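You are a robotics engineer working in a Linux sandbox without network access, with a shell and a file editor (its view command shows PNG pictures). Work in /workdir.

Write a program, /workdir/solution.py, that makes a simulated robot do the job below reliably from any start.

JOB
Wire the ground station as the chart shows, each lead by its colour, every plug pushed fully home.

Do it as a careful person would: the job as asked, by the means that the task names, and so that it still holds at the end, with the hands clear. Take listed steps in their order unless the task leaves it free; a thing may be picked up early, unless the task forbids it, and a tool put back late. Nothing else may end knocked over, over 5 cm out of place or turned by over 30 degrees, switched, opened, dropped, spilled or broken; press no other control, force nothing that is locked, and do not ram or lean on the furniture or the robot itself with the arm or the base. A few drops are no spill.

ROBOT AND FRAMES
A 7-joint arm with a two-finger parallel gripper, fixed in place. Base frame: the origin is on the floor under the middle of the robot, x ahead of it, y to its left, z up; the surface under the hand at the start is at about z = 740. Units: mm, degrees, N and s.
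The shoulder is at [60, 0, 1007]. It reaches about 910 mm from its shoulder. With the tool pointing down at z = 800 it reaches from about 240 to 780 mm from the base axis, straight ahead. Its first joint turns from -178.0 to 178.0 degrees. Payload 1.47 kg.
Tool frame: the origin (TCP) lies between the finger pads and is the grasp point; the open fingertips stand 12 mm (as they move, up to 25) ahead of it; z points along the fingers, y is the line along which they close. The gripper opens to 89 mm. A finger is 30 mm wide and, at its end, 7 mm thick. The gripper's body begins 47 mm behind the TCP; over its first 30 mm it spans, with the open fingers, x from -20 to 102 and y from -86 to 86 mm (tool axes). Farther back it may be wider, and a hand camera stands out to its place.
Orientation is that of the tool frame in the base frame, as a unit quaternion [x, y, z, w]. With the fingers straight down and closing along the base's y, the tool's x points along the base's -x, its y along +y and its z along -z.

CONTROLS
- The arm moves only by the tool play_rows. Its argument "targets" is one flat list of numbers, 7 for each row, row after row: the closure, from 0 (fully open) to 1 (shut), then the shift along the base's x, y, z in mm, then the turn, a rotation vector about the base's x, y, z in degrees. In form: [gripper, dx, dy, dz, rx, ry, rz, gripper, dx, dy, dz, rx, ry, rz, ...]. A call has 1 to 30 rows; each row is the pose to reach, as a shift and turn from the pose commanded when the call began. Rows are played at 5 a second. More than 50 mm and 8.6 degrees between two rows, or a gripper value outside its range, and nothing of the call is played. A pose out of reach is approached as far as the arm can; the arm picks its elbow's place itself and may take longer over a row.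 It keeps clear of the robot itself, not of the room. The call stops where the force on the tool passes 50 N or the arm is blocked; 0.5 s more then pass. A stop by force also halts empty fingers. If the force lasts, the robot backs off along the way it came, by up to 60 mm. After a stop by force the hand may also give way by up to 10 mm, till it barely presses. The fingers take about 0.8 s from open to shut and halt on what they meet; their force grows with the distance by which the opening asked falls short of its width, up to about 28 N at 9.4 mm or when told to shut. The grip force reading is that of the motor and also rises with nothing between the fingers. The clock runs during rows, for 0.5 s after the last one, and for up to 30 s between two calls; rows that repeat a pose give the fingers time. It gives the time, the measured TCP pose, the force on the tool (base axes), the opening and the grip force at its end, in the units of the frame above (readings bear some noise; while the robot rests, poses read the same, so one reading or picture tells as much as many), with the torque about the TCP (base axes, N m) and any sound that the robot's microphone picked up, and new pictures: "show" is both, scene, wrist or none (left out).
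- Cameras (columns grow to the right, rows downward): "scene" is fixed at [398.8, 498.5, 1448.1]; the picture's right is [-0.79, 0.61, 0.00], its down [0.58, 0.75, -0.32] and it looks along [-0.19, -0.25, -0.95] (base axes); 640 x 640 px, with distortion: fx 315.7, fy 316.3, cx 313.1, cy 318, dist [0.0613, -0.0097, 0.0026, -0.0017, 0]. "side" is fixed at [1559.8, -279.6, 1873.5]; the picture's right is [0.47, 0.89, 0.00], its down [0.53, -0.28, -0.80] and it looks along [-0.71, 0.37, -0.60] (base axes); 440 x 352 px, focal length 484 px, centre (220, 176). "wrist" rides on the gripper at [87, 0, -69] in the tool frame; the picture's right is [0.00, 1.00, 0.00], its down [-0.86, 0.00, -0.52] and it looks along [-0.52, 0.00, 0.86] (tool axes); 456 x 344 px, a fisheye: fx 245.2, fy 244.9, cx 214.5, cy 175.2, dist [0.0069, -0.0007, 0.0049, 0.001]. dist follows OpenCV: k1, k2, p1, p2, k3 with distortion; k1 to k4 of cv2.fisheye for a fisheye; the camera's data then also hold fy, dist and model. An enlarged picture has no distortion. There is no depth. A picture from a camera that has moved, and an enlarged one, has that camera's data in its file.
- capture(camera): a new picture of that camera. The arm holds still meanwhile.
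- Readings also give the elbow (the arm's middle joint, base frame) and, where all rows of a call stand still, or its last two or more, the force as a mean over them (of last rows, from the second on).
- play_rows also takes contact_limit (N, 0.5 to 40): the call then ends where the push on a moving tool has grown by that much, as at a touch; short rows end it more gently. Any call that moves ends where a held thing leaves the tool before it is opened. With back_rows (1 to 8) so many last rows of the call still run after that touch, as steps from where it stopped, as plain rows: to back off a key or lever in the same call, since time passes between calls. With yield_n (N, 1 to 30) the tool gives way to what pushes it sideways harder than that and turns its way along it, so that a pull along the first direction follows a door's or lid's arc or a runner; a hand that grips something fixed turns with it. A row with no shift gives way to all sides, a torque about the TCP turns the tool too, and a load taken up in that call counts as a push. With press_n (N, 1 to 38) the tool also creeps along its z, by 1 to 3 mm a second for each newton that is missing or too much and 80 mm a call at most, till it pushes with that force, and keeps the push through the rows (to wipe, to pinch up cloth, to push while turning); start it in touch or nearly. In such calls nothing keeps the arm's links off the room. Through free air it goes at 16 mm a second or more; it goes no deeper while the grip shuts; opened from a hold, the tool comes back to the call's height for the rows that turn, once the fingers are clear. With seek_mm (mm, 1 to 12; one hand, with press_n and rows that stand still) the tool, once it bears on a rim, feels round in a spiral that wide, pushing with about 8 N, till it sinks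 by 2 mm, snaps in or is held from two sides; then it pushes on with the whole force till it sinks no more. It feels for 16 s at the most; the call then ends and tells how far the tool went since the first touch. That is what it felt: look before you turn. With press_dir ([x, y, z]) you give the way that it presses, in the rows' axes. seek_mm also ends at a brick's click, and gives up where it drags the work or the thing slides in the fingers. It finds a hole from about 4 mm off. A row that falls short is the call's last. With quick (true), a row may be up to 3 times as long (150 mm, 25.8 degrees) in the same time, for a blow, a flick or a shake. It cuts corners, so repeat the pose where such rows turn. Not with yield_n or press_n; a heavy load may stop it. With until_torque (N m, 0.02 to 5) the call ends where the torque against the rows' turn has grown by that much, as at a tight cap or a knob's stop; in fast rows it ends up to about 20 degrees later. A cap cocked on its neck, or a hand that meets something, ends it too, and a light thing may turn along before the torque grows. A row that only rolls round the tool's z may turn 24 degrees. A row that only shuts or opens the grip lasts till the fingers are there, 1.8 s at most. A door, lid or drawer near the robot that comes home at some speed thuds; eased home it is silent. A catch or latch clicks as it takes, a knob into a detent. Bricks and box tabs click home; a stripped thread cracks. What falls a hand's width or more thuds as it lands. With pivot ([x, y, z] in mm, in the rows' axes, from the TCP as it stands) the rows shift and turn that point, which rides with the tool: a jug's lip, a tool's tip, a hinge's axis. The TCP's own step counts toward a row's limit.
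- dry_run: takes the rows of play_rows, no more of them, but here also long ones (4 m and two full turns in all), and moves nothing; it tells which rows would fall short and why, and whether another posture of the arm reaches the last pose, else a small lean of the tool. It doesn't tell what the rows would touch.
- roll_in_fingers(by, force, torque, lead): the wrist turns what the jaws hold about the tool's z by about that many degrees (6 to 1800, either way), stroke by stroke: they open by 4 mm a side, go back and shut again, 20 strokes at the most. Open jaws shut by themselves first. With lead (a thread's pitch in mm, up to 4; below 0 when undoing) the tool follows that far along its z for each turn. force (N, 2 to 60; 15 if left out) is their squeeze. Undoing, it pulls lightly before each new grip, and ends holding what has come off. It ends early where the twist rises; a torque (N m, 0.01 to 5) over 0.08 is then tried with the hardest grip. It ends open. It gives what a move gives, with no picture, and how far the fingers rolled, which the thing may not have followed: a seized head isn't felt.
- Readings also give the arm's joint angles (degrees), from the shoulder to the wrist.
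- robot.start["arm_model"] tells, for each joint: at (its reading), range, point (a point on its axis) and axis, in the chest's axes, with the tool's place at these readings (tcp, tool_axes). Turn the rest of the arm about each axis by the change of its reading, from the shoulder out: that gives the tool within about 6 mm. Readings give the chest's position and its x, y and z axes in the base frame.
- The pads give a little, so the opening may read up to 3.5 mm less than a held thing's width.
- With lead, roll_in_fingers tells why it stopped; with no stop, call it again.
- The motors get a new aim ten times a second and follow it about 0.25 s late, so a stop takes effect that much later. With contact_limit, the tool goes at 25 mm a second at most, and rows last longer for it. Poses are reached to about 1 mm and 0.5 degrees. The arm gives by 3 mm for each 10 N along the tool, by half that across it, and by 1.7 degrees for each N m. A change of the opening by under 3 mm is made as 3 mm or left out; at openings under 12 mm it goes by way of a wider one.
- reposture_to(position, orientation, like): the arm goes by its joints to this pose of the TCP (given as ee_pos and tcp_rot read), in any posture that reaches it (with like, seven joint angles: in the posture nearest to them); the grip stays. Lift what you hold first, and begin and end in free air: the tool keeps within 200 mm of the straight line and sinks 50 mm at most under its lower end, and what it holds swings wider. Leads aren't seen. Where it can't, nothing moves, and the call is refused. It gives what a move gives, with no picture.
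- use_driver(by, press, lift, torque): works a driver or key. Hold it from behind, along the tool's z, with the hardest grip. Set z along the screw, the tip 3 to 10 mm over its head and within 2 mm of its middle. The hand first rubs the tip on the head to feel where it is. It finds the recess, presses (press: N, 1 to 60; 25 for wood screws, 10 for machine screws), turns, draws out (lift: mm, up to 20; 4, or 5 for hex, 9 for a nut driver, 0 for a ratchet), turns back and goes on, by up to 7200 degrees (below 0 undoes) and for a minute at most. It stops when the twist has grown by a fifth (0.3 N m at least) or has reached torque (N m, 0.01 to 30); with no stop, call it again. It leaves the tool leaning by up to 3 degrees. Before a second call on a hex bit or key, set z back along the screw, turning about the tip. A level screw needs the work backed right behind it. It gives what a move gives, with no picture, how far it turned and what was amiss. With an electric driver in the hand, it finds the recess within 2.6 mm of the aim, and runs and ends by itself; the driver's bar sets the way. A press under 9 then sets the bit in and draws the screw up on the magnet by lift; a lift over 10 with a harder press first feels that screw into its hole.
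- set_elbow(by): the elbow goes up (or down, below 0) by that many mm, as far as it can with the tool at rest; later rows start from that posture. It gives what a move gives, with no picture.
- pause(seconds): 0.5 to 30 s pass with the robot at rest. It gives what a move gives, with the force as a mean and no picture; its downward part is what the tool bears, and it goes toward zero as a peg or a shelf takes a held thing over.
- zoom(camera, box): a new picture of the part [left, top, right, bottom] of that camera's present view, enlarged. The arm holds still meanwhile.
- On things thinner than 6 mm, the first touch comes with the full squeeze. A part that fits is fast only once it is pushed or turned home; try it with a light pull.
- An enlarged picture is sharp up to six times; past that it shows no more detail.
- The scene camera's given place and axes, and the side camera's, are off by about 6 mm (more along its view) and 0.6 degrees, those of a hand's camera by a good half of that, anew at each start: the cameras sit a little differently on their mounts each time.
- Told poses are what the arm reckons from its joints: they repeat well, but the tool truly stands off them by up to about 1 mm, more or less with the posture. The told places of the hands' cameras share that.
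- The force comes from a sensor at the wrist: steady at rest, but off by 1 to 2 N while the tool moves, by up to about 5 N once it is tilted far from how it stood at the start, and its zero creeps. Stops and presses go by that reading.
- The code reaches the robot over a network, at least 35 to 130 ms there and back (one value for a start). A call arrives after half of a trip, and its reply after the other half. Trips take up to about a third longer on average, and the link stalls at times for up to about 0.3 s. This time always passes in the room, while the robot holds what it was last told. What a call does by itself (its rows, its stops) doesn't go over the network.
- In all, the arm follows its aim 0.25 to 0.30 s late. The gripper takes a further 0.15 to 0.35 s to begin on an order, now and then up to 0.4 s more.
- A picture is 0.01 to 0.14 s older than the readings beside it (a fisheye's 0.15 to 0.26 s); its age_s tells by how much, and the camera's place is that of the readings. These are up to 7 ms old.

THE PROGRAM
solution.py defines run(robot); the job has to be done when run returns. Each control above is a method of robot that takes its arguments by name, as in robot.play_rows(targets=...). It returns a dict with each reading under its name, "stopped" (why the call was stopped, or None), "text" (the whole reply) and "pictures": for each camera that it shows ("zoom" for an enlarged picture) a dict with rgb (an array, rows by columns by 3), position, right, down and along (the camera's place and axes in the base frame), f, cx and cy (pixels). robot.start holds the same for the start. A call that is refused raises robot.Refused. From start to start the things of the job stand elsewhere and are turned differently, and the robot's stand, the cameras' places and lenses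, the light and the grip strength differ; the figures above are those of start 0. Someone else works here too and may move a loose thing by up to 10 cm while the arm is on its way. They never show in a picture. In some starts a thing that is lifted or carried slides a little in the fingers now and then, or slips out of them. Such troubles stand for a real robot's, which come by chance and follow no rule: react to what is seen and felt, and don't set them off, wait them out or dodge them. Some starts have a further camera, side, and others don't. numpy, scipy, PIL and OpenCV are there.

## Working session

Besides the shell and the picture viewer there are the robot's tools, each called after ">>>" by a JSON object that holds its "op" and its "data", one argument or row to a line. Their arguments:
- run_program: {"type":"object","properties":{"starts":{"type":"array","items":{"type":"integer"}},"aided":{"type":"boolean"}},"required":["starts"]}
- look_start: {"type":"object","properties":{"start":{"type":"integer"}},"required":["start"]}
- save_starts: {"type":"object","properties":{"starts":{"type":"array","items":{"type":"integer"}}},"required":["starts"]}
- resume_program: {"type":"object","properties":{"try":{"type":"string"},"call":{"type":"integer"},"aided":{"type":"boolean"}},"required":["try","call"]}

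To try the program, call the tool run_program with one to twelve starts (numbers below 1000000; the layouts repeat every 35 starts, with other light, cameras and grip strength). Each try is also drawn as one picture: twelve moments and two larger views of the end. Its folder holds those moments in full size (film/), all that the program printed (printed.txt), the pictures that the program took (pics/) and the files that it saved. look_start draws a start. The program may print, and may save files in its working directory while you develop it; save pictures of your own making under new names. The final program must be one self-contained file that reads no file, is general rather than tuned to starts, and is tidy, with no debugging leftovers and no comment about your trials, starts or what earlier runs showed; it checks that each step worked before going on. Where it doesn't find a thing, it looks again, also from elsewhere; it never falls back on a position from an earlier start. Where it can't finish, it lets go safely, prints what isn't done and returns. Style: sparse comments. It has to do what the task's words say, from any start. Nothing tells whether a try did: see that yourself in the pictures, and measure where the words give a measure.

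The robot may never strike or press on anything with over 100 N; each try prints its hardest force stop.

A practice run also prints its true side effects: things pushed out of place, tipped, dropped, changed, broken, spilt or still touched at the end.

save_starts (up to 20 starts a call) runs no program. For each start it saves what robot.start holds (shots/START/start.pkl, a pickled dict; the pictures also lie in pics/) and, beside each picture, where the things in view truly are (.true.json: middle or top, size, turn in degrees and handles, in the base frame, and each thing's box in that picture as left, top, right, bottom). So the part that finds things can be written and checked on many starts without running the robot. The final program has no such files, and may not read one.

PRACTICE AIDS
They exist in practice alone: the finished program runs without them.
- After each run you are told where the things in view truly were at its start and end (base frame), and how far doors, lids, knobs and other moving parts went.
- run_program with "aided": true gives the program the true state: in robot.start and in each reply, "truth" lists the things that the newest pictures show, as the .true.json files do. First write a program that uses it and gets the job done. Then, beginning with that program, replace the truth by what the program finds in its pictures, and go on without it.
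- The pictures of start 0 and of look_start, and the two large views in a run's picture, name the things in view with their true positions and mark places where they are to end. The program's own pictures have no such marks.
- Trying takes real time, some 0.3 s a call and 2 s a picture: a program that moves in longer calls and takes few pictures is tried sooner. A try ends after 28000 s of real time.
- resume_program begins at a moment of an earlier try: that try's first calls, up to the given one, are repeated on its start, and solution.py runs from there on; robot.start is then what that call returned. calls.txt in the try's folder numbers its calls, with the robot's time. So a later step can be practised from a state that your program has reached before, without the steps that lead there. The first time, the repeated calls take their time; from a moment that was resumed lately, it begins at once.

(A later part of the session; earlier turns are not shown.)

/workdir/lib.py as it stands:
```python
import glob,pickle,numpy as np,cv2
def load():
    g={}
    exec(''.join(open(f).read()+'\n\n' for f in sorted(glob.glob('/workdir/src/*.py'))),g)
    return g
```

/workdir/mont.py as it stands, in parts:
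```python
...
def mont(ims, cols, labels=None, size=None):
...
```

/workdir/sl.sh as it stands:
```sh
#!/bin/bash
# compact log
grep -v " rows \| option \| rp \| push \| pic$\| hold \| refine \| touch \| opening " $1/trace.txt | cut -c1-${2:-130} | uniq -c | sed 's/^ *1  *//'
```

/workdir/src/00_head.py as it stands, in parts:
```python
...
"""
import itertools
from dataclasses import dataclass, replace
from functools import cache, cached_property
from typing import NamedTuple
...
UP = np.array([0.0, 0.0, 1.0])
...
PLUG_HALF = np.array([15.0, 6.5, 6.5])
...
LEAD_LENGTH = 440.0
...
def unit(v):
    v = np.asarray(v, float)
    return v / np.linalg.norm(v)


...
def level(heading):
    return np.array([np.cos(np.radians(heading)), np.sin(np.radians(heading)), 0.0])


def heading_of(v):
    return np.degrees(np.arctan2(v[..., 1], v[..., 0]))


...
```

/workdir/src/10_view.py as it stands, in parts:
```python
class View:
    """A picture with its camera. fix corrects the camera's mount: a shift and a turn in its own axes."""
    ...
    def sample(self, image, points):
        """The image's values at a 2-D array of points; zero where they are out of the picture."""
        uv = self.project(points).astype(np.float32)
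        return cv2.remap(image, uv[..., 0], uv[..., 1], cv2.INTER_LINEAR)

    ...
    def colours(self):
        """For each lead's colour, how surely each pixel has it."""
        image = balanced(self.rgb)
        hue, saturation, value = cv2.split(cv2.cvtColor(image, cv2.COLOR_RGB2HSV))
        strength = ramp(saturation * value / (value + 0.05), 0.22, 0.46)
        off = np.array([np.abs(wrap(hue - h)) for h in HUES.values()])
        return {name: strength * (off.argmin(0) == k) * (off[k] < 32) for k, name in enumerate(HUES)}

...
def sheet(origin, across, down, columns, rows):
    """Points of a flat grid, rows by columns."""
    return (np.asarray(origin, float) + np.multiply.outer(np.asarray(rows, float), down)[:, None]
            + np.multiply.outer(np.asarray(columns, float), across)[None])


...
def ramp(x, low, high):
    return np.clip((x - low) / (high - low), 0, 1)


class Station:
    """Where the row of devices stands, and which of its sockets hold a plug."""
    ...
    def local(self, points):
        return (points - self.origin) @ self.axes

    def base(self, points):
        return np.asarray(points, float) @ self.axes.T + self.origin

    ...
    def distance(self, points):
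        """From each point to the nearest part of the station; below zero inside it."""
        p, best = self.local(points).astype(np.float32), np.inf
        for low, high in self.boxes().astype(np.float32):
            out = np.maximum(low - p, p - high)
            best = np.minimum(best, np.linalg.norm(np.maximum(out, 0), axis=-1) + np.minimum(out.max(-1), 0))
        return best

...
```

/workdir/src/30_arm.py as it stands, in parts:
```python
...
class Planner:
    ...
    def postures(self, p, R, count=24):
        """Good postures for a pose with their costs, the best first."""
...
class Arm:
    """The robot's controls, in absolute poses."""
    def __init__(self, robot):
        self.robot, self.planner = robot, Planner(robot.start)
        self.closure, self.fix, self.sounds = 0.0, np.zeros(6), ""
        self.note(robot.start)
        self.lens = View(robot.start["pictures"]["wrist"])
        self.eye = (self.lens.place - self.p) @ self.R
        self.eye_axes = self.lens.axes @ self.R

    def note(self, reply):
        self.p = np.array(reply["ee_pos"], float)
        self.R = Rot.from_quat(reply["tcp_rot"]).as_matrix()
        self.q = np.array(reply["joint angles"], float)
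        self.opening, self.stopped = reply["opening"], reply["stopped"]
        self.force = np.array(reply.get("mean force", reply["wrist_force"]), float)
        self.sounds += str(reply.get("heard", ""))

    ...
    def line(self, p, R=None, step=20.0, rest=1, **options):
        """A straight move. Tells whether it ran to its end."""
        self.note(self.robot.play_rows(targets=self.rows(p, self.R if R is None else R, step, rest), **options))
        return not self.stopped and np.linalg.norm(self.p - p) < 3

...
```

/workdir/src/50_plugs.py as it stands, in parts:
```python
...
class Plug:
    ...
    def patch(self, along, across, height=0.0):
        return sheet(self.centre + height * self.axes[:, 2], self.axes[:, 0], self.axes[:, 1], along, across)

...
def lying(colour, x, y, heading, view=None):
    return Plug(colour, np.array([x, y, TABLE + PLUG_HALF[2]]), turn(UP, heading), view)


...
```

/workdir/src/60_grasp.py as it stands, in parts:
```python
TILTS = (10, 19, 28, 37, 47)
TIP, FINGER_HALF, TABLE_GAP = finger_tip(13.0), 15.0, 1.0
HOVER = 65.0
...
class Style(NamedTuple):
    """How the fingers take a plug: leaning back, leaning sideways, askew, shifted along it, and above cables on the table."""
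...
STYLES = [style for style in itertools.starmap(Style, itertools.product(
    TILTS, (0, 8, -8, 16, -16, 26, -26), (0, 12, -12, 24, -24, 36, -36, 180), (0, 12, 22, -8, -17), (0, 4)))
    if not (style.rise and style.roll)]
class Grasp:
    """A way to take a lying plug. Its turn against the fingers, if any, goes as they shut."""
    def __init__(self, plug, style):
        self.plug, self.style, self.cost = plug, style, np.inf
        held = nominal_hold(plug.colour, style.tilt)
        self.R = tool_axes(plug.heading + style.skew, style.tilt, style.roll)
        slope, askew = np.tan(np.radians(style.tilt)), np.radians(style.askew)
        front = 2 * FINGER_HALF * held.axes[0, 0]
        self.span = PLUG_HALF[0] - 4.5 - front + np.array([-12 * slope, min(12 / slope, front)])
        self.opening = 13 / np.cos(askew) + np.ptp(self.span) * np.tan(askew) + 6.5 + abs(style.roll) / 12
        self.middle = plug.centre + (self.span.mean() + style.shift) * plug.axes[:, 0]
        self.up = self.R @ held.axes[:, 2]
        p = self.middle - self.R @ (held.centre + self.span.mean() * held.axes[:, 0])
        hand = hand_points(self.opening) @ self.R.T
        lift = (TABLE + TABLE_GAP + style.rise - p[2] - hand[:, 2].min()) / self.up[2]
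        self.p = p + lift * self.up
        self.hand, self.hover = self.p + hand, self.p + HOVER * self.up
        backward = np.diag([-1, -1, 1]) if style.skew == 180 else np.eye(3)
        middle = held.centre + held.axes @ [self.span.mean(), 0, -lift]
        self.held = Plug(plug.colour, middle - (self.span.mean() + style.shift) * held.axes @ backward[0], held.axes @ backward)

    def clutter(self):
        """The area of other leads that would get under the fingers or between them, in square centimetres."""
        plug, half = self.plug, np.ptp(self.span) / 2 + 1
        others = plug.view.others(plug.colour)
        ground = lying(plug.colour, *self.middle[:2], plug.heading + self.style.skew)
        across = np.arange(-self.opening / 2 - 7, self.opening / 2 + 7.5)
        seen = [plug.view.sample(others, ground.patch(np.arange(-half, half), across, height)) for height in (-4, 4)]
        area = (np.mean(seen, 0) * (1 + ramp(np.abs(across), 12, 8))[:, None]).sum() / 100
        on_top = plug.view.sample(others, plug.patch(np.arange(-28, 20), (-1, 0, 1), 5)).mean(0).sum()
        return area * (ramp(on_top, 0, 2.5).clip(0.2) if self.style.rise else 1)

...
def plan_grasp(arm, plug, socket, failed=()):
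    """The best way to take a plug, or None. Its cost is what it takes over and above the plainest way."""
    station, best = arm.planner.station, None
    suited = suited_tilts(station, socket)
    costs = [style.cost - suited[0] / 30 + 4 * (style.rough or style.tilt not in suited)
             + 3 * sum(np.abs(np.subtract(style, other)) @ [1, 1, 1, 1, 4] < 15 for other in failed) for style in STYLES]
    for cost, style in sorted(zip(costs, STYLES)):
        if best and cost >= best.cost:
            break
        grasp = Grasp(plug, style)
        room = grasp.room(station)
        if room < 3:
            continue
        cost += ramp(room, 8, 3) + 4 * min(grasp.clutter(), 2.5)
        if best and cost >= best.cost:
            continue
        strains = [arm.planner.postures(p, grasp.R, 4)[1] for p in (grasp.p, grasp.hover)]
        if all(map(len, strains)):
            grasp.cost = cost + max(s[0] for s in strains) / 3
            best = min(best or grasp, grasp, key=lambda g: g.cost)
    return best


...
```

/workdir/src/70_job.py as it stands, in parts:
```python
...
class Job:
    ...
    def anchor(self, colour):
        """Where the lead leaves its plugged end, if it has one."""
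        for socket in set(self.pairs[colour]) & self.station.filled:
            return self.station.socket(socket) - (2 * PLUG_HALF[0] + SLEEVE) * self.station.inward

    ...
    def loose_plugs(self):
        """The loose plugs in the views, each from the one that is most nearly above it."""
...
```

```bash
cd /workdir && for s in 0 18 4; do echo "== $s"; ./sl.sh runs/012_start$s 110 | grep -v "survey\|inspect" | head -90; done; grep inspect runs/012_start0/trace.txt | awk '{printf "%s:%.1f ",$3,$4}'; echo; grep inspect runs/012_start18/trace.txt | awk '{printf "%s:%.1f ",$3,$4}'; python3 ortho.py runs/012_start4 0 12
```

```text
== 0
. rings 29 29 0.2 [308.3 489.4 740. ] 90.01 [-2.  -0.4  2.8 -0.  -0.1 -0.1]
. === next red 0
. close [-1.4  0.3  0. ] (28, 0, 0, 0, 0) 0.0 clutter 0.0
. tried 0 0 left 0.5 force 12 snap [ 0.7 -0.5 -1.3]
. === next yellow 1
. close [-1.1  0.6  0. ] (10, 0, 0, 0, 0) 0.0 clutter 0.0
. tried 0 0 left -0.1 force 16 snap [ 1.   0.1 -0.5]
. === next yellow 5
. close [ 1.2 -1.   0. ] (10, 0, 0, 0, 0) 0.0 clutter 0.0
. tried 0 0 left -0.1 force 12 snap [ 0.3  0.1 -0.5]
. === next red 3
. close [ 0.6 -0.7  0. ] (28, 0, 24, 0, 4) 5.8 clutter 0.46
. tried 0 0 left 0.5 force 13 snap [ 0.4 -0.5 -0.1]
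. === next purple 9
. close [ 0.5 -0.9  0. ] (47, 8, 12, 0, 0) 2.6 clutter 0.39
. tried 0 0 left 12.1 force 10  [  1.9 -12.1   0.2]
. tried 0 1.8 left -2.1 force 16 snap [1.1 2.1 1.3]
. === next purple 7
. close [-0.  -0.2  0. ] (10, -8, 0, 0, 0) 0.4 clutter 0.0
. tried 0 0 left -0.3 force 22 snap [ 1.5  0.3 -1.5]
. === next orange 4
. close [ 0.8 -0.7  0. ] (10, 0, 0, 0, 0) 0.0 clutter 0.0
. tried 0 0 left 1.2 force 13 snap [ 0.7 -1.2 -0.4]
. === next orange 8
. close [ 0.5 -0.7  0. ] (47, 8, 0, 0, 0) 0.7 clutter 0.0
. tried 0 0 left 7.5 force 12  [ 1.6 -7.5  0.4]
. tried 0 1.8 left -1.2 force 18 snap [0.7 1.2 2.2]
. === next blue 6
. close [1.7 0.6 0. ] (10, 0, 0, 0, 4) 2.8 clutter 0.37
. tried 0 0 left -0.4 force 18 snap [ 0.7  0.4 -0.9]
. === next blue 2
. close [-0.8  0.7  0. ] (10, 0, 0, 0, 0) 0.0 clutter 0.0
. tried 0 0 left 0.4 force 9 snap [ 1.1 -0.4 -1.2]
. real 807 s, cpu 39 s, sim 644 s
== 18
. rings 29 27 0.61 [160.6 588.9 740. ] 90.44 [-0.3  1.  -1.7  0.   0.1  0.3]
. === next purple 9
. close [ 4.2 -1.5  0. ] (47, 0, 0, 0, 0) 0.2 clutter 0.0
. tried 0 0 left 2.7 force 18 snap [-2.4 -2.7  0.7]
. === next orange 8
. close [ 4.  -2.5  0. ] (47, 0, 0, 0, 0) 0.1 clutter 0.0
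. tried 0 0 left 0.9 force 24 snap [-0.3 -0.9  0.9]
. === next orange 4
. close [-1.8  0.6  0. ] (10, 0, 0, 0, 0) 0.0 clutter 0.0
. tried 0 0 left 1.4 force 15 snap [-0.4 -1.4 -0.7]
. === next purple 7
. close [-1.6  0.5  0. ] (10, 0, 0, 0, 4) 2.6 clutter 0.32
. tried 0 0 left 2.0 force 15 snap [-0.3 -2.  -1.6]
. === next yellow 1
. close [-2.7  0.3  0. ] (10, 0, 0, 0, 0) 0.0 clutter 0.0
. tried 0 0 left -0.8 force 18 snap [-0.1  0.8 -0.8]
. === next blue 6
. close [ 4.1 -1.2  0. ] (10, 8, 0, 0, 0) 0.4 clutter 0.0
. tried 0 0 left 8.5 force 10  [-0.8 -8.5 -1.4]
. tried 0 1.8 left 8.0 force 13  [-0.6 -8.  -0.7]
. tried 0 -1.8 left 1.7 force 16 snap [-1.2 -1.7 -1.3]
. === next yellow 5
. close [ 1.5 -0.3  0. ] (10, 0, 0, 0, 4) 2.2 clutter 0.21
. tried 0 0 left 1.5 force 8 snap [-0.8 -1.5 -1.3]
. === next blue 2
. close [-3.6 -1.6  0. ] (10, 0, 0, 0, 0) 0.0 clutter 0.0
. tried 0 0 left 0.1 force 19 snap [-0.6 -0.1 -0.8]
. === next red 0
. close [-2.4 -0.5  0. ] (28, 0, 0, 0, 0) 0.1 clutter 0.0
. tried 0 0 left -1.0 force 13 snap [ 0.   1.  -1.8]
. === next red 3
. close [ 2.4 -0.8  0. ] (10, 0, 0, 0, 0) 0.0 clutter 0.0
. tried 0 0 left 0.4 force 12 snap [-0.4 -0.4 -1.8]
. TROUBLE no loose plug is in sight and in reach
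. real 799 s, cpu 44 s, sim 692 s
== 4
. rings 29 29 0.4 [ 438.8 -110.3  740. ] 0.02 [-0.1  2.3  0.  -0.1 -0.2  0.1]
. === next red 0
. close [-0.5  0.9  0. ] (28, 0, 0, 0, 0) 0.2 clutter 0.0
. tried 0 0 left -1.1 force 13 snap [-0.   1.1 -0.9]
. === next red 3
. close [ 2.3 -1.1  0. ] (10, 0, 0, 0, 0) 0.0 clutter 0.0
. tried 0 0 left -0.3 force 16 snap [-0.2  0.3 -0.7]
. === next orange 8
. close [ 1.6 -1.4  0. ] (47, 8, 12, 0, 0) 1.5 clutter 0.0
. tried 0 0 left -1.0 force 15 snap [0.9 1.  0.9]
. === next yellow 1
. close [-0.3  0.2  0. ] (10, 0, 0, 0, 4) 2.1 clutter 0.11
dry would fall short: row 4, 5, 6, 7, 8 (row 4: joint 5, 7 at its end (1 is at the shoulder); short by 14.0
. hover posture won't do 0
. tried 0 0 left -1.2 force 18 snap [-0.3  1.2 -0.2]
. === next yellow 5
. close [ 1.4 -0.9  0. ] (10, 0, 0, 0, 0) 0.0 clutter 0.0
. tried 0 0 left -1.0 force 22 snap [-0.4  1.  -0.6]
. === next purple 9
. close [ 0.2 -0.8  0. ] (47, 8, 12, 0, 0) 0.9 clutter 0.0
. tried 0 0 left -0.9 force 11 snap [0.4 0.9 0.5]
. === next purple 7
. close [-0.   1.3  0. ] (10, 0, 0, 0, 0) 0.0 clutter 0.0
. tried 0 0 left 0.8 force 12 snap [-0.  -0.8 -1.8]
. === next orange 4
. close [-1.1  0.4  0. ] (19, 16, 180, 0, 0) 7.0 clutter 0.0
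. TROUBLE something is in the way of the fingers
. === next orange 4
. close [-0.6  0.7  0. ] (28, -16, 0, -8, 0) 7.6 clutter 0.0
. TROUBLE the fingers didn't shut on the plug alone
. === next blue 6
. close [ 2.5 -0.5  0. ] (10, 0, 0, 0, 0) 0.0 clutter 0.0
. tried 0 0 left 0.8 force 17 snap [-0.4 -0.8 -1.2]
. === next blue 2
. close [-0.4 -0.7  0. ] (10, -8, 0, 0, 0) 1.0 clutter 0.0
. tried 0 0 left 0.5 force 11 snap [-0.1 -0.5 -1.2]
. === next orange 4
. close [-0.7 -0.   0. ] (10, 26, 180, 0, 0) 8.9 clutter 0.0
. TROUBLE the fingers didn't shut on the plug alone
. === next orange 4
. close [0.2 0.9 0. ] (19, -26, 0, 0, 0) 9.1 clutter 0.0
. TROUBLE something is in the way of the fingers
. === next orange 4
. close [-0.5  0.6  0. ] (19, 26, 180, -8, 0) 9.8 clutter 0.0
. TROUBLE the fingers didn't shut on the plug alone
. TROUBLE no loose plug is in sight and in reach
. TROUBLE no loose plug is in sight and in reach
. TROUBLE no loose plug is in sight and in reach
. TROUBLE no loose plug is in sight and in reach
. TROUBLE no loose plug is in sight and in reach
. TROUBLE no loose plug is in sight and in reach
. TROUBLE no loose plug is in sight and in reach
. TROUBLE no loose plug is in sight and in reach
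. TROUBLE no loose plug is in sight and in reach
. TROUBLE no loose plug is in sight and in reach
. TROUBLE no loose plug is in sight and in reach
. TROUBLE no loose plug is in sight and in reach
. TROUBLE no loose plug is in sight and in reach
. TROUBLE no loose plug is in sight and in reach
. TROUBLE no loose plug is in sight and in reach
. TROUBLE no loose plug is in sight and in reach
. TROUBLE no loose plug is in sight and in reach
. TROUBLE no loose plug is in sight and in reach
. TROUBLE no loose plug is in sight and in reach
. TROUBLE no loose plug is in sight and in reach
. TROUBLE no loose plug is in sight and in reach
. TROUBLE no loose plug is in sight and in reach
. real 988 s, cpu 121 s, sim 900 s
0:-3.2 1:-2.5 2:-2.9 3:-0.3 4:-1.5 5:-2.2 6:-3.1 7:-3.0 8:-1.2 9:-2.5 
7:-0.8 0:-3.6 1:-3.2 2:-2.0 3:-2.6 4:-1.4 5:0.3 6:-0.1 7:-1.5 8:2.3 9:0.2 0:-3.2 1:-3.1 2:-0.6 3:-2.4 4:-1.5 5:-0.0 6:0.3 7:-0.5 8:0.3 9:0.9 19
```

View /workdir/tmp/m.png

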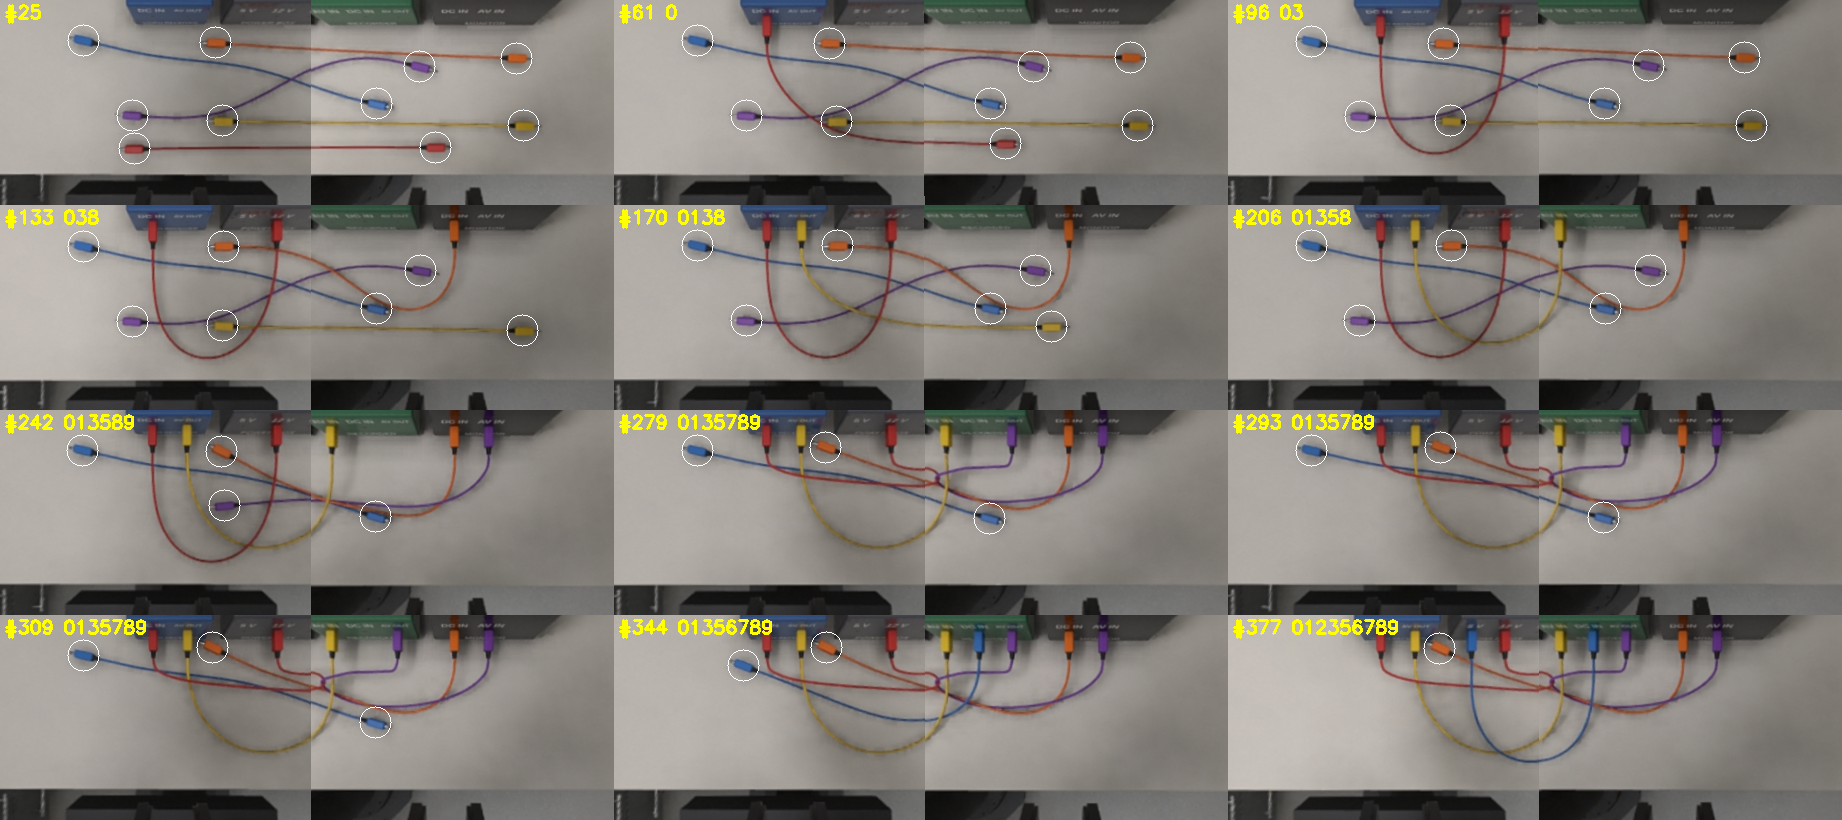

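```bash
cd /workdir && awk '/=== next orange 4/{f=1} /survey/{f=0} f' runs/012_start4/trace.txt | cut -c1-170 | head -70; python3 - <<'E'
import sys; sys.path.insert(0,'/workdir')
from lib import *; from mont import mont
L=[e for t,e in pickle.load(open('runs/012_start4/log.pkl','rb')) if t=='pic' and 279<e['n']<305 and e['pic'].get('model')!='fisheye']
cv2.imwrite('tmp/m.png',mont([cv2.resize(e['pic']['rgb'][...,::-1],(420,420)) for e in L],4,[str(e['n']) for e in L]))
E
```

```text
. === next orange 4
   #280 475s rp [ -30.6 -107.6  150.5] [ -9 -35 -18 162   6  51 -88] dq 1  
   #281 pic
. close [-1.1  0.4  0. ] (19, 16, 180, 0, 0) 7.0 clutter 0.0
   #282 481s rp [-95.9 -44.8  95.7] [ 16 -14  -8 158 -43  40 155] dq 3  
   #284 pic
. refine [ 0.1 -0.4  0. ] -0.1
   #285 482s rows [-95.9 -39.7  79.4] [0.4, -1.0, 0.2] 22.1 [ 15  -9  -8 157 -46  37 159]  
   #286 484s rows [-91.5 -32.1  50.1] [0.6, -1.0, 0.3] 22.1 [ 14  -2  -8 155 -52  32 164]  
   #287 486s rows [-90.  -29.   40.1] [0.2, -1.5, 0.8] 22.1 [ 13   0  -9 154 -54  30 166] stopped in row 7: the force on the tool changed by as much as was aske 
   #288 487s rows [-90.5 -29.5  41.1] [0.7, -1.9, 0.4] 22.1 [ 13   0  -9 155 -54  30 166]  
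. touch 8.16
. TROUBLE something is in the way of the fingers
   #289 492s rows [-91.4 -29.6 130.1] [0.5, -0.9, 0.0] 18.9 [ 16 -16  -7 153 -38  46 149]  
   #290 495s rp [-149.6 -186.2  270. ] [ 16 -77   0 162  -4  80  16] dq 1  
   #291 pic
   #292 499s rp [ 289.9 -185.9  270.2] [-50 -11 -20 123  12  62 -74] dq 2  
   #293 pic
. === next orange 4
   #294 503s rp [-22.8 -92.  151.1] [ -21  -26   -5  155   16   54 -110] dq 1  
   #295 pic
. close [-0.6  0.7  0. ] (28, -16, 0, -8, 0) 7.6 clutter 0.0
   #296 507s rp [-75.3 -53.   96. ] [  -6  -20   -9  166   58   28 -140] dq 0  
   #298 pic
. refine [0.2 0.3 0. ] 0.1
   #299 508s rows [-73.3 -48.3  80.3] [0.9, -0.5, 0.1] 22.1 [  -4  -15  -11  164   64   26 -147]  
   #300 510s rows [-70.9 -40.2  51.6] [0.9, -0.3, 0.1] 22.1 [  -1   -6  -12  161   77   26 -159]  
   #301 513s rows [-68.5 -37.9  35.4] [0.3, -0.5, 1.2] 22.1 [  -1   -1  -13  159   86   26 -168] stopped in row 12: the force on the tool changed by as much as was ask 
   #302 514s rows [-69.1 -38.1  34.8] [-2.0, -1.4, 0.2] 21.6 [  -1   -1  -13  159   82   26 -165]  
. touch 1.49
   #303 516s rows [-69.5 -36.9  34.9] [0.04, -0.72, 0.12] 0.0 [  -1   -1  -13  158   82   27 -165]  
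. opening 0.0
. TROUBLE the fingers didn't shut on the plug alone
   #304 520s rows [-69.4 -36.9 130. ] [0.7, -0.3, -0.2] 20.0 [  -9  -23   -9  162   47   34 -131]  
   #305 524s rp [-149.6 -186.   270.1] [  69  -46  -22  145  151  -72 -121] dq 0  
   #306 pic
   #307 528s rp [188.2  38.3 293.4] [   8  -12  -28  149   51  -30 -123] dq 2  
   #308 530s rp [ 291.1 -186.1  270.7] [-34 -12 -34 123   8  62 -71] dq 1  
   #309 pic
. === next orange 4
   #378 640s rp [ -30.2 -107.2  149.9] [ -9 -35 -18 162   6  50 -88] dq 1  
   #379 pic
. close [-0.7 -0.   0. ] (10, 26, 180, 0, 0) 8.9 clutter 0.0
   #380 648s rp [-103.3  -52.7   92.2] [-29 -26  40 170 -23  17 149] dq 4  
   #382 pic
. refine [ 0.  -0.8  0. ] -0.1
   #383 649s rows [-100.2  -44.1   76. ] [0.7, -1.0, 0.1] 22.1 [-41 -22  49 168 -33  12 158]  
   #384 650s rows [-94.2 -33.4  49.6] [0.6, -1.2, 0.1] 22.1 [-69 -20  74 166 -39   4 163]  
   #385 654s rows [-91.  -25.2  31.8] [0.5, -1.0, 0.9] 22.1 [-86 -23  92 164 -32  -1 159] stopped in row 13: the force on the tool changed by as much as was ask 
   #386 655s rows [-91.2 -25.8  32.4] [0.6, -1.0, 0.1] 22.1 [-86 -23  91 164 -32  -1 159]  
. touch -0.74
   #387 656s rows [-91.2 -25.7  32.6] [0.79, -1.14, 0.4] 14.5 [-86 -23  91 164 -32  -1 159]  
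. opening 14.5
. TROUBLE the fingers didn't shut on the plug alone
   #388 658s rows [-91.2 -25.7  32.6] [0.65, -1.07, 0.17] 22.1 [-86 -23  91 164 -32  -1 159]  
   #389 660s rows [-91.1 -25.7  54.1] [0.6, -1.3, -0.1] 22.1 [-70 -20  75 165 -31   5 156]  
   #390 662s rows [-91.5 -35.5 129.6] [0.6, -1.1, 0.1] 22.1 [-27 -30  36 166 -12  23 136]  
   #391 663s rows [-91.5 -35.4 129.6] [0.5, -1.1, 0.0] 19.1 [-28 -30  36 166 -12  23 136]  
   #392 666s rp [-149.5 -186.3  270.3] [ 31 -78  -7 162 -15  83  29] dq 1  
   #393 pic
   #394 669s rp [ 289.9 -186.1  270.4] [-49 -11 -20 123  11  62 -74] dq 2  
   #395 pic
. === next orange 4
   #396 674s rp [ -29.3 -107.8  150.1] [ -9 -35 -18 162   6  51 -88] dq 1  
   #397 pic
. close [0.2 0.9 0. ] (19, -26, 0, 0, 0) 9.1 clutter 0.0
   #398 678s rp [-93.3 -58.4  92.5] [  -6  -23   14  170   92    8 -152] dq 1  
   #400 pic
. refine [-0.1  0.5  0. ] 0.3
   #401 679s rows [-90.7 -50.2  77.9] [1.1, -0.9, 0.2] 22.1 [  -9  -16   15  166  107    8 -169]  
```

View /workdir/tmp/m.png

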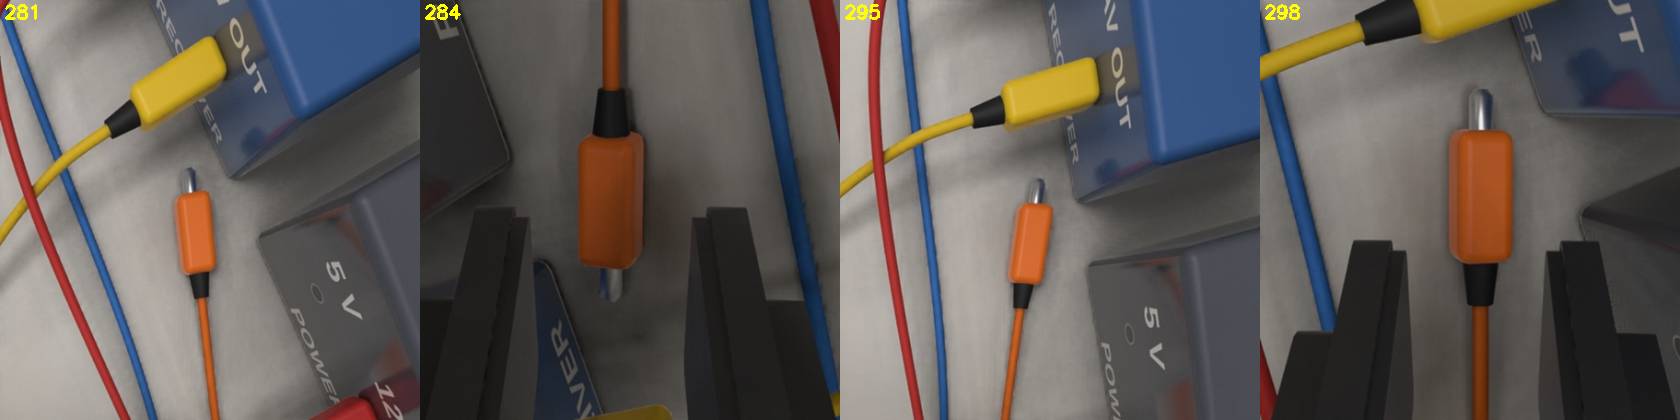

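```bash
cd /workdir && cat > ed.py <<'E'
def sub(path, old, new):
    s=open(path).read(); assert s.count(old)==1,(path,old,s.count(old)); open(path,'w').write(s.replace(old,new))
def between(path, a, b, new):
    s=open(path).read(); assert s.count(a)==1,(path,a,s.count(a)); i=s.index(a); j=s.index(b,i+1) if b else len(s); open(path,'w').write(s[:i]+new+s[j:])
E
python3 - <<'E'
from ed import *
p='src/60_grasp.py'
sub(p,"    TILTS, (0, 8, -8, 16, -16, 26, -26), (0, 12,","    (0, *TILTS), (0, 8, -8, 14, -14, 20, -20, 26, -26), (0, 12,")
sub(p,"np.array([-12 * slope, min(12 / slope, front)])","np.array([-12 * slope, min(12 / (slope + 0.01), front)])")
sub(p,"""        self.hand, self.hover = self.p + hand, self.p + HOVER * self.up
""","""        self.hand, self.hover = self.p + hand, self.p + HOVER * self.up
        self.sink = (self.opening / 2 - PLUG_HALF[1]) * np.tan(np.radians(abs(style.roll))) + TABLE_GAP * bool(style.roll)
""")
sub(p,"held.axes @ [self.span.mean(), 0, -lift]","held.axes @ [self.span.mean(), 0, self.sink - lift]")
sub(p,'''    def clutter(self):
''','''    def bite(self):
        """The area of the plug's side that a finger covers, in square millimetres."""
        side = sheet(self.held.centre, *self.held.axes.T[::2], np.arange(-12.5, 13), np.arange(-5, 5.5))
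        return ((np.abs(side[..., 0]) < FINGER_HALF) & (side[..., 2] < TIP)).sum()

    def clutter(self):
''')
sub(p,"""        room = grasp.room(station)
        if room < 3:
            continue
        cost += ramp(room, 8, 3) + 4""","""        bite = grasp.bite()
        room = grasp.room(station) if bite > 15 else 0
        if room < 3:
            continue
        cost += ramp(room, 8, 3) + 3 * ramp(bite, 50, 15) + 4""")
open('src/62_tug.py','w').write('''def awkwardness(station, view, others, plug):
    """How hard it would be to take a plug that lay so."""
    x, y, _ = station.local(plug.centre)
    crowd = view.sample(others, plug.patch(np.arange(-36, 32, 2), np.arange(-26, 27, 2), -4)).sum() / 25
    far = max(np.linalg.norm(plug.centre[:2]) - 690, 330 - np.linalg.norm(plug.centre[:2]), 0)
    return 1.5 * crowd + 9 * ramp(y, -90, -35) + 9 * ramp(y, -195, -230) + 9 * ramp(abs(x - 70), 380, 440) + far / 30


def cable_of(plug):
    """Points along a plug's cable, 5 mm apart, as far as it shows."""
    view, bends = plug.view, np.arange(-14, 15, 2)
    own, others = view.colours[plug.colour], view.others(plug.colour)
    points, heading = [plug.centre - k * plug.axes[:, 0] - 4 * UP for k in range(0, 26, 5)], plug.heading + 180
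    while len(points) < 75:
        rays = points[-1] + np.multiply.outer(np.arange(3, 30, 3), [level(heading + bend) for bend in bends])
        seen, covered = (view.sample(image, rays).mean(0) for image in (own, others))
        best = np.argmax(seen + 0.3 * covered - (bends / 60) ** 2)
        if seen[best] < 0.08:
            break
        heading += bends[best]
        points.append(points[-1] + 5 * level(heading))
    return np.array(points)


def dragged(chain, shift):
    """Where the joints of a chain end up when its first one is moved."""
    chain, links = chain.copy(), np.linalg.norm(np.diff(chain, axis=0), axis=1)
    for _ in range(8):
        chain[0] += shift / 8
        for k, link in enumerate(links):
            chain[k + 1] = chain[k] + link * unit(chain[k + 1] - chain[k])
    return chain


def cable_grasp(arm, spot, shift):
    """Upright fingers round a cable, if they have room there and where the shift takes them; else None."""
    options = []
    for skew in (0, 180):
        grasp = Grasp(spot, Style(0, 0, skew, 4.5, 0))
        room = arm.planner.station.distance(grasp.hand + np.multiply.outer([0, 0.5, 1], shift)[:, None]).min()
        strains = [arm.planner.postures(p, grasp.R, 4)[1] for p in (grasp.hover, grasp.p + shift)] if room > 4 else [[]]
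        if all(map(len, strains)):
            grasp.cost = max(s[0] for s in strains) / 3
            options.append(grasp)
    return min(options, key=lambda grasp: grasp.cost, default=None)


def plan_tug(arm, plug, anchor, failed=()):
    """A grasp on a plug's cable and the shift that draws the plug to a better place, or None."""
    station, view, cable = arm.planner.station, plug.view, cable_of(plug)
    others, options = view.others(plug.colour), []
    for k in range(9, len(cable) - 4, 2):
        back = heading_of(cable[k + 3] - cable[k - 3])
        spot = lying(plug.colour, *cable[k][:2], back + 180, view)
        crowd = view.sample(others, spot.patch(np.arange(-18, 19), np.arange(-18, 19), -4)).sum() / 100
        cost = 5 * crowd + k / 25 + 4 * sum(np.linalg.norm(spot.centre - place) < 25 for place in failed)
        chain = cable[np.linspace(k, 0, k // 11 + 2).round().astype(int)]
        for angle, length in itertools.product((0, 25, -25, 50, -50, 75, -75), range(40, 221, 20)):
            shift = length * level(back + angle)
            end = cable[k] + shift
            if not -225 < station.local(end)[1] < -65 or crowd > 0.8:
                continue
            if anchor is not None and np.linalg.norm(end - anchor) > max(LEAD_LENGTH - 20 - 5 * k, np.linalg.norm(cable[k] - anchor)):
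                continue
            *_, before, last = dragged(chain, shift)
            swept = view.sample(others, sheet(cable[k], level(back + angle), UP, np.arange(length + 15), [0])).sum()
            after = lying(plug.colour, *last[:2], heading_of(last - before))
            options.append((cost + awkwardness(station, view, others, after) + swept / 10 + length / 120 + (angle / 70) ** 2,
                            spot, shift, after))
    for cost, spot, shift, after in sorted(options, key=lambda o: o[0])[:300]:
        grasp = cable_grasp(arm, spot, shift)
        if grasp:
            grasp.cost += cost
            grasp.after = after
            return grasp, shift


def centred(spot, view):
    """A spot on a cable, set right by a closer view; None if the cable isn't there."""
    options = [lying(spot.colour, *(spot.centre + side * spot.axes[:, 1])[:2], spot.heading + swing, view)
               for side in np.arange(-12, 12.5) for swing in range(-24, 25, 4)]
    fills = [view.sample(view.colours[spot.colour], o.patch(np.arange(-18, 19, 3), (-2, -1, 0, 1, 2), -4)).mean() for o in options]
    return options[np.argmax(fills)] if max(fills) > 0.4 else None
''')
p='src/30_arm.py'
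sub(p,'self.closure, self.fix, self.sounds = 0.0, np.zeros(6), ""','self.closure, self.fix, self.sounds = 0.0, np.zeros(6), Counter()')
sub(p,'self.sounds += str(reply.get("heard", ""))','self.sounds.update(sound for sound in ("snap", "pop") if sound in str(reply.get("heard")))')
sub('src/00_head.py',"import itertools\n","import itertools\nfrom collections import Counter\n")
E
grep -h -o "[a-z ]*pop[a-z ]*" runs/011*/printed.txt | sort | uniq -c | head
cat > tmp/t9.py <<'E'
import sys,time; sys.path.insert(0,'/workdir')
from lib import *; from mont import mont
G=load(); G['trace']=print
globals().update({k:v for k,v in G.items() if not k.startswith('__')})
pairs={'red':[0,3],'orange':[4,8],'yellow':[1,5],'blue':[2,6],'purple':[7,9]}
run=sys.argv[1]; s=int(run.split('start')[1])%35; sc=0.8
class Rb: start=pickle.load(open(f'shots/{s}/start.pkl','rb'))
arm=Arm(Rb); out=[]; lab=[]
S={e['n']:e for t,e in pickle.load(open(f'{run}/log.pkl','rb')) if t=='survey'}
for a in sys.argv[2:]:
    n,col,idx=a.split(','); e=S[int(n)]; st=Station(*e['station'][:3]); st.filled=e['station'][3]; arm.planner.station=st
    job=Job(arm,st,pairs); job.views=[View(p,e['fix']) for p in e['pics']]
    pl=sorted([p for p in job.loose_plugs() if p.colour==col],key=lambda p:st.local(p.centre)[0])[int(idx)]
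    t0=time.time(); r=plan_tug(arm,pl,job.anchor(col)); 
    g=st.base(sheet([0,0,3],[1,0,0],[0,1,0],np.arange(-350,450,1/sc),np.arange(40,-290,-1/sc)))
    im=pl.view.sample(pl.view.rgb,g)[...,::-1].copy()
    px=lambda p:(int((st.local(p)[0]+350)*sc),int((40-st.local(p)[1])*sc))
    for p in cable_of(pl)[::2]: cv2.circle(im,px(p),1,(255,255,255),-1)
    if r:
        gr,sh=r; cv2.arrowedLine(im,px(gr.plug.centre),px(gr.plug.centre+sh),(0,255,0),1); c=gr.after
        cv2.line(im,px(c.centre-15*c.axes[:,0]),px(c.centre+15*c.axes[:,0]),(255,255,0),5)
    out.append(im); lab.append('%s %s %.1fs'%(a,r and round(r[0].cost,1),time.time()-t0))
cv2.imwrite('tmp/m.png',mont(out,3,lab))
E
python3 tmp/t9.py runs/012_start4 25,orange,0 133,orange,0 242,orange,0 279,orange,0 377,orange,0 206,blue,1 242,purple,0 25,purple,1 309,blue,0
```

```text
      1  the commanded pose is now the measured one pop
```

View /workdir/tmp/m.png

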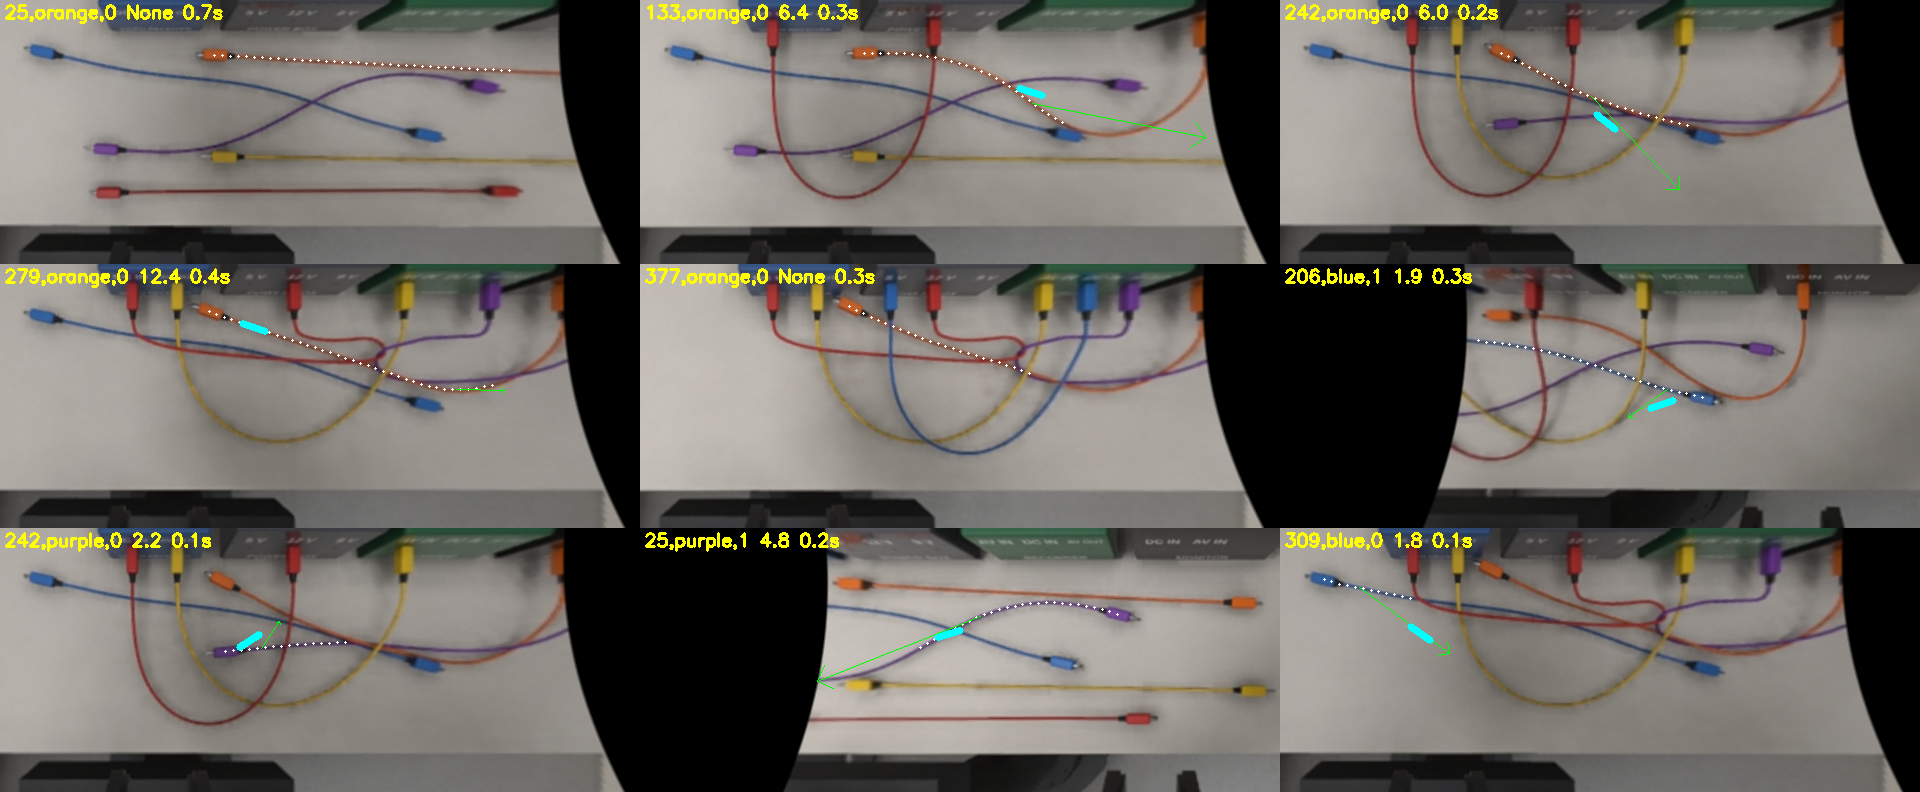

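```bash
cd /workdir && python3 - <<'E'
import pickle
L=[e for t,e in pickle.load(open('runs/012_start4/log.pkl','rb')) if t=='pic']
for e in L[:20]: p=e['pic']; print(e['n'],p['rgb'].shape,round(p['f']),round(p['cx']),round(p['cy']))
E
grep -h "hold " runs/012_start0/trace.txt runs/012_start18/trace.txt | cut -c1-90 | head -40
```

```text
3 (456, 456, 3) 559 -220 520
4 (456, 456, 3) 1101 146 367
6 (456, 456, 3) 636 -251 482
7 (456, 456, 3) 711 268 395
8 (456, 456, 3) 886 841 344
10 (456, 456, 3) 816 -49 312
11 (456, 456, 3) 575 494 366
13 (456, 456, 3) 822 167 409
14 (456, 456, 3) 608 624 641
16 (456, 456, 3) 492 -126 372
17 (456, 456, 3) 1098 333 376
19 (456, 456, 3) 319 229 257
22 (344, 456, 3) 245 214 175
25 (344, 456, 3) 245 214 175
27 (456, 456, 3) 601 17 496
31 (456, 456, 3) 932 226 141
38 (456, 456, 3) 884 226 41
43 (456, 456, 3) 892 226 37
59 (344, 456, 3) 245 214 175
61 (344, 456, 3) 245 214 175
. hold [ 0.2 -0.6 -1.3] [-0.2  0.1 -0.   0.1] raw [0.  0.5 0.4 0.4]
. hold [-0.2 -0.5 -1.2] [-0.2  0.1 -0.   0.1] raw [-0.4  0.  -0.1 -0.1]
. hold [-0.1 -0.1 -1. ] [-0.1  0.1 -0.1  0.1] raw [-0.1  0.2 -0.2 -0.2]
. hold [-0.  -0.5  1.1] [-0.2  0.1 -0.1  0.1] raw [-0.1  0.1  0.3  0.7]
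. hold [ 0.7 -0.3 -1.3] [-0.1  0.1 -0.   0. ] raw [0.7 1.1 0.6 0.4]
. hold [-0.1  0.   0. ] [-0.1  0.1 -0.2  0.1] raw [-0.2  0.  -0.3  0.1]
. hold [ 3.7 -1.6 -4.6] [-0.1  0.   0.1] raw [3.4 4.2 4.4]
. hold [0.4 0.6 0.3] [ 0.  0. -0.] raw [0.4 0.4 0.2]
. hold [1.5 0.  1.8] [-0.1  0.1 -0. ] raw [1.3 1.6 1.5]
. hold [-0.2  1.1  0.5] [-0.1  0.2  0.  -0.1] raw [-0.1  0.2 -0.3 -0.4]
. hold [-0.5 -1.1 -1.2] [-0.2  0.   0.2 -0. ] raw [-0.2  0.2  0.3 -0. ]
. hold [-0.5 -0.6 -0.7] [-0.1  0.   0.1 -0. ] raw [-0.3 -0.1 -0.  -0.2]
. hold [ 0.7  0.1 -0.9] [-0.1  0.1 -0.4  0.1] raw [0.5 0.9 0.  0.4]
. hold [-0.1 -0.2 -0.3] [-0.1  0.1 -0.1  0.1] raw [-0.1  0.1 -0.1  0. ]
. hold [1.5 0.8 2. ] [-0.   0.1 -0.1  0. ] raw [1.6 1.8 1.5 1.7]
. hold [0.  0.3 2.4] [-0.1  0.1 -0.1  0. ] raw [-0.   0.2 -0.2  0.1]
. hold [ 0.4 -0.9 -1.4] [-0.1  0.1  0.1 -0. ] raw [0.6 1.  0.8 0.5]
. hold [-0.4 -0.5 -0.6] [-0.1  0.1  0.   0. ] raw [-0.3 -0.  -0.1 -0.1]
. hold [-0.3 -0.9 -1.2] [-0.1  0.   0.1 -0. ] raw [0.  0.4 0.3 0. ]
. hold [-0.4 -0.4 -0.7] [-0.1  0.   0.  -0. ] raw [-0.2 -0.  -0.  -0.2]
. hold [-0.1 -0.7 -0.4] [-0.4  0.1  0.1 -0. ] raw [-0.6 -0.2  0.  -0.1]
. hold [-0.1  0.1  2.2] [-0.2  0.2  0.  -0. ] raw [-0.3  0.2 -0.2 -0.1]
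. hold [-0.2 -0.6  2.4] [-0.1  0.1 -0.   0.1] raw [-0.5 -0.2 -0.4 -0. ]
. hold [-0.   0.1  1.3] [-0.1  0.1 -0.   0. ] raw [-0.1  0.1 -0.1  0. ]
. hold [-1.6 -0.6  0.1] [-0.2  0.1 -0.   0. ] raw [-1.4 -1.1 -0.9 -0.7]
. hold [-0.4 -0.6 -0.8] [-0.2  0.1 -0.   0. ] raw [-0.3  0.1 -0.1 -0.1]
. hold [-1.7 -1.4 -0.3] [-0.2  0.   0.3 -0.1] raw [-1.3 -1.  -0.3 -0.6]
. hold [-0.6 -0.7 -0.8] [-0.2  0.1  0.   0. ] raw [-0.4 -0.  -0.  -0.2]
. hold [-0.2 -0.6  0. ] [-0.2  0.1 -0.   0.1] raw [-0.2  0.2  0.2  0.3]
. hold [-0.2 -0.2 -0.5] [-0.2  0.2 -0.1  0.1] raw [-0.3  0.1 -0.2 -0.1]
. hold [-1.  -1.3 -0.3] [-0.3  0.1  0.1 -0. ] raw [-0.7 -0.3  0.  -0. ]
. hold [-0.4 -0.6 -0.5] [-0.2  0.1 -0.   0. ] raw [-0.3  0.1 -0.   0. ]
. hold [-0.2 -0.5 -1.1] [-0.2  0.1 -0.   0. ] raw [-0.2  0.3  0.  -0.1]
. hold [-0.4 -0.6 -0.4] [-0.2  0.1  0.   0. ] raw [-0.3 -0.  -0.  -0. ]
. hold [-1.5 -1.2 -0.3] [-0.2  0.1  0.1 -0. ] raw [-1.1 -0.8 -0.4 -0.5]
. hold [-0.4 -0.3 -0.4] [-0.2  0.2 -0.1  0.1] raw [-0.4  0.  -0.3 -0.1]
. hold [-1.3 -1.4 -0.5] [-0.4  0.1 -0.   0.1] raw [-1.5 -1.1 -0.9 -0.7]
. hold [-0.3 -1.  -1.9] [-0.2  0.1  0.   0.1] raw [-0.5  0.   0.1 -0. ]
. hold [-1.2 -1.  -0.5] [-0.2  0.1  0.1 -0. ] raw [-0.9 -0.6 -0.3 -0.4]
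. hold [-0.5 -0.8 -0.8] [-0.2  0.1  0.1 -0. ] raw [-0.3  0.   0.  -0.1]
```

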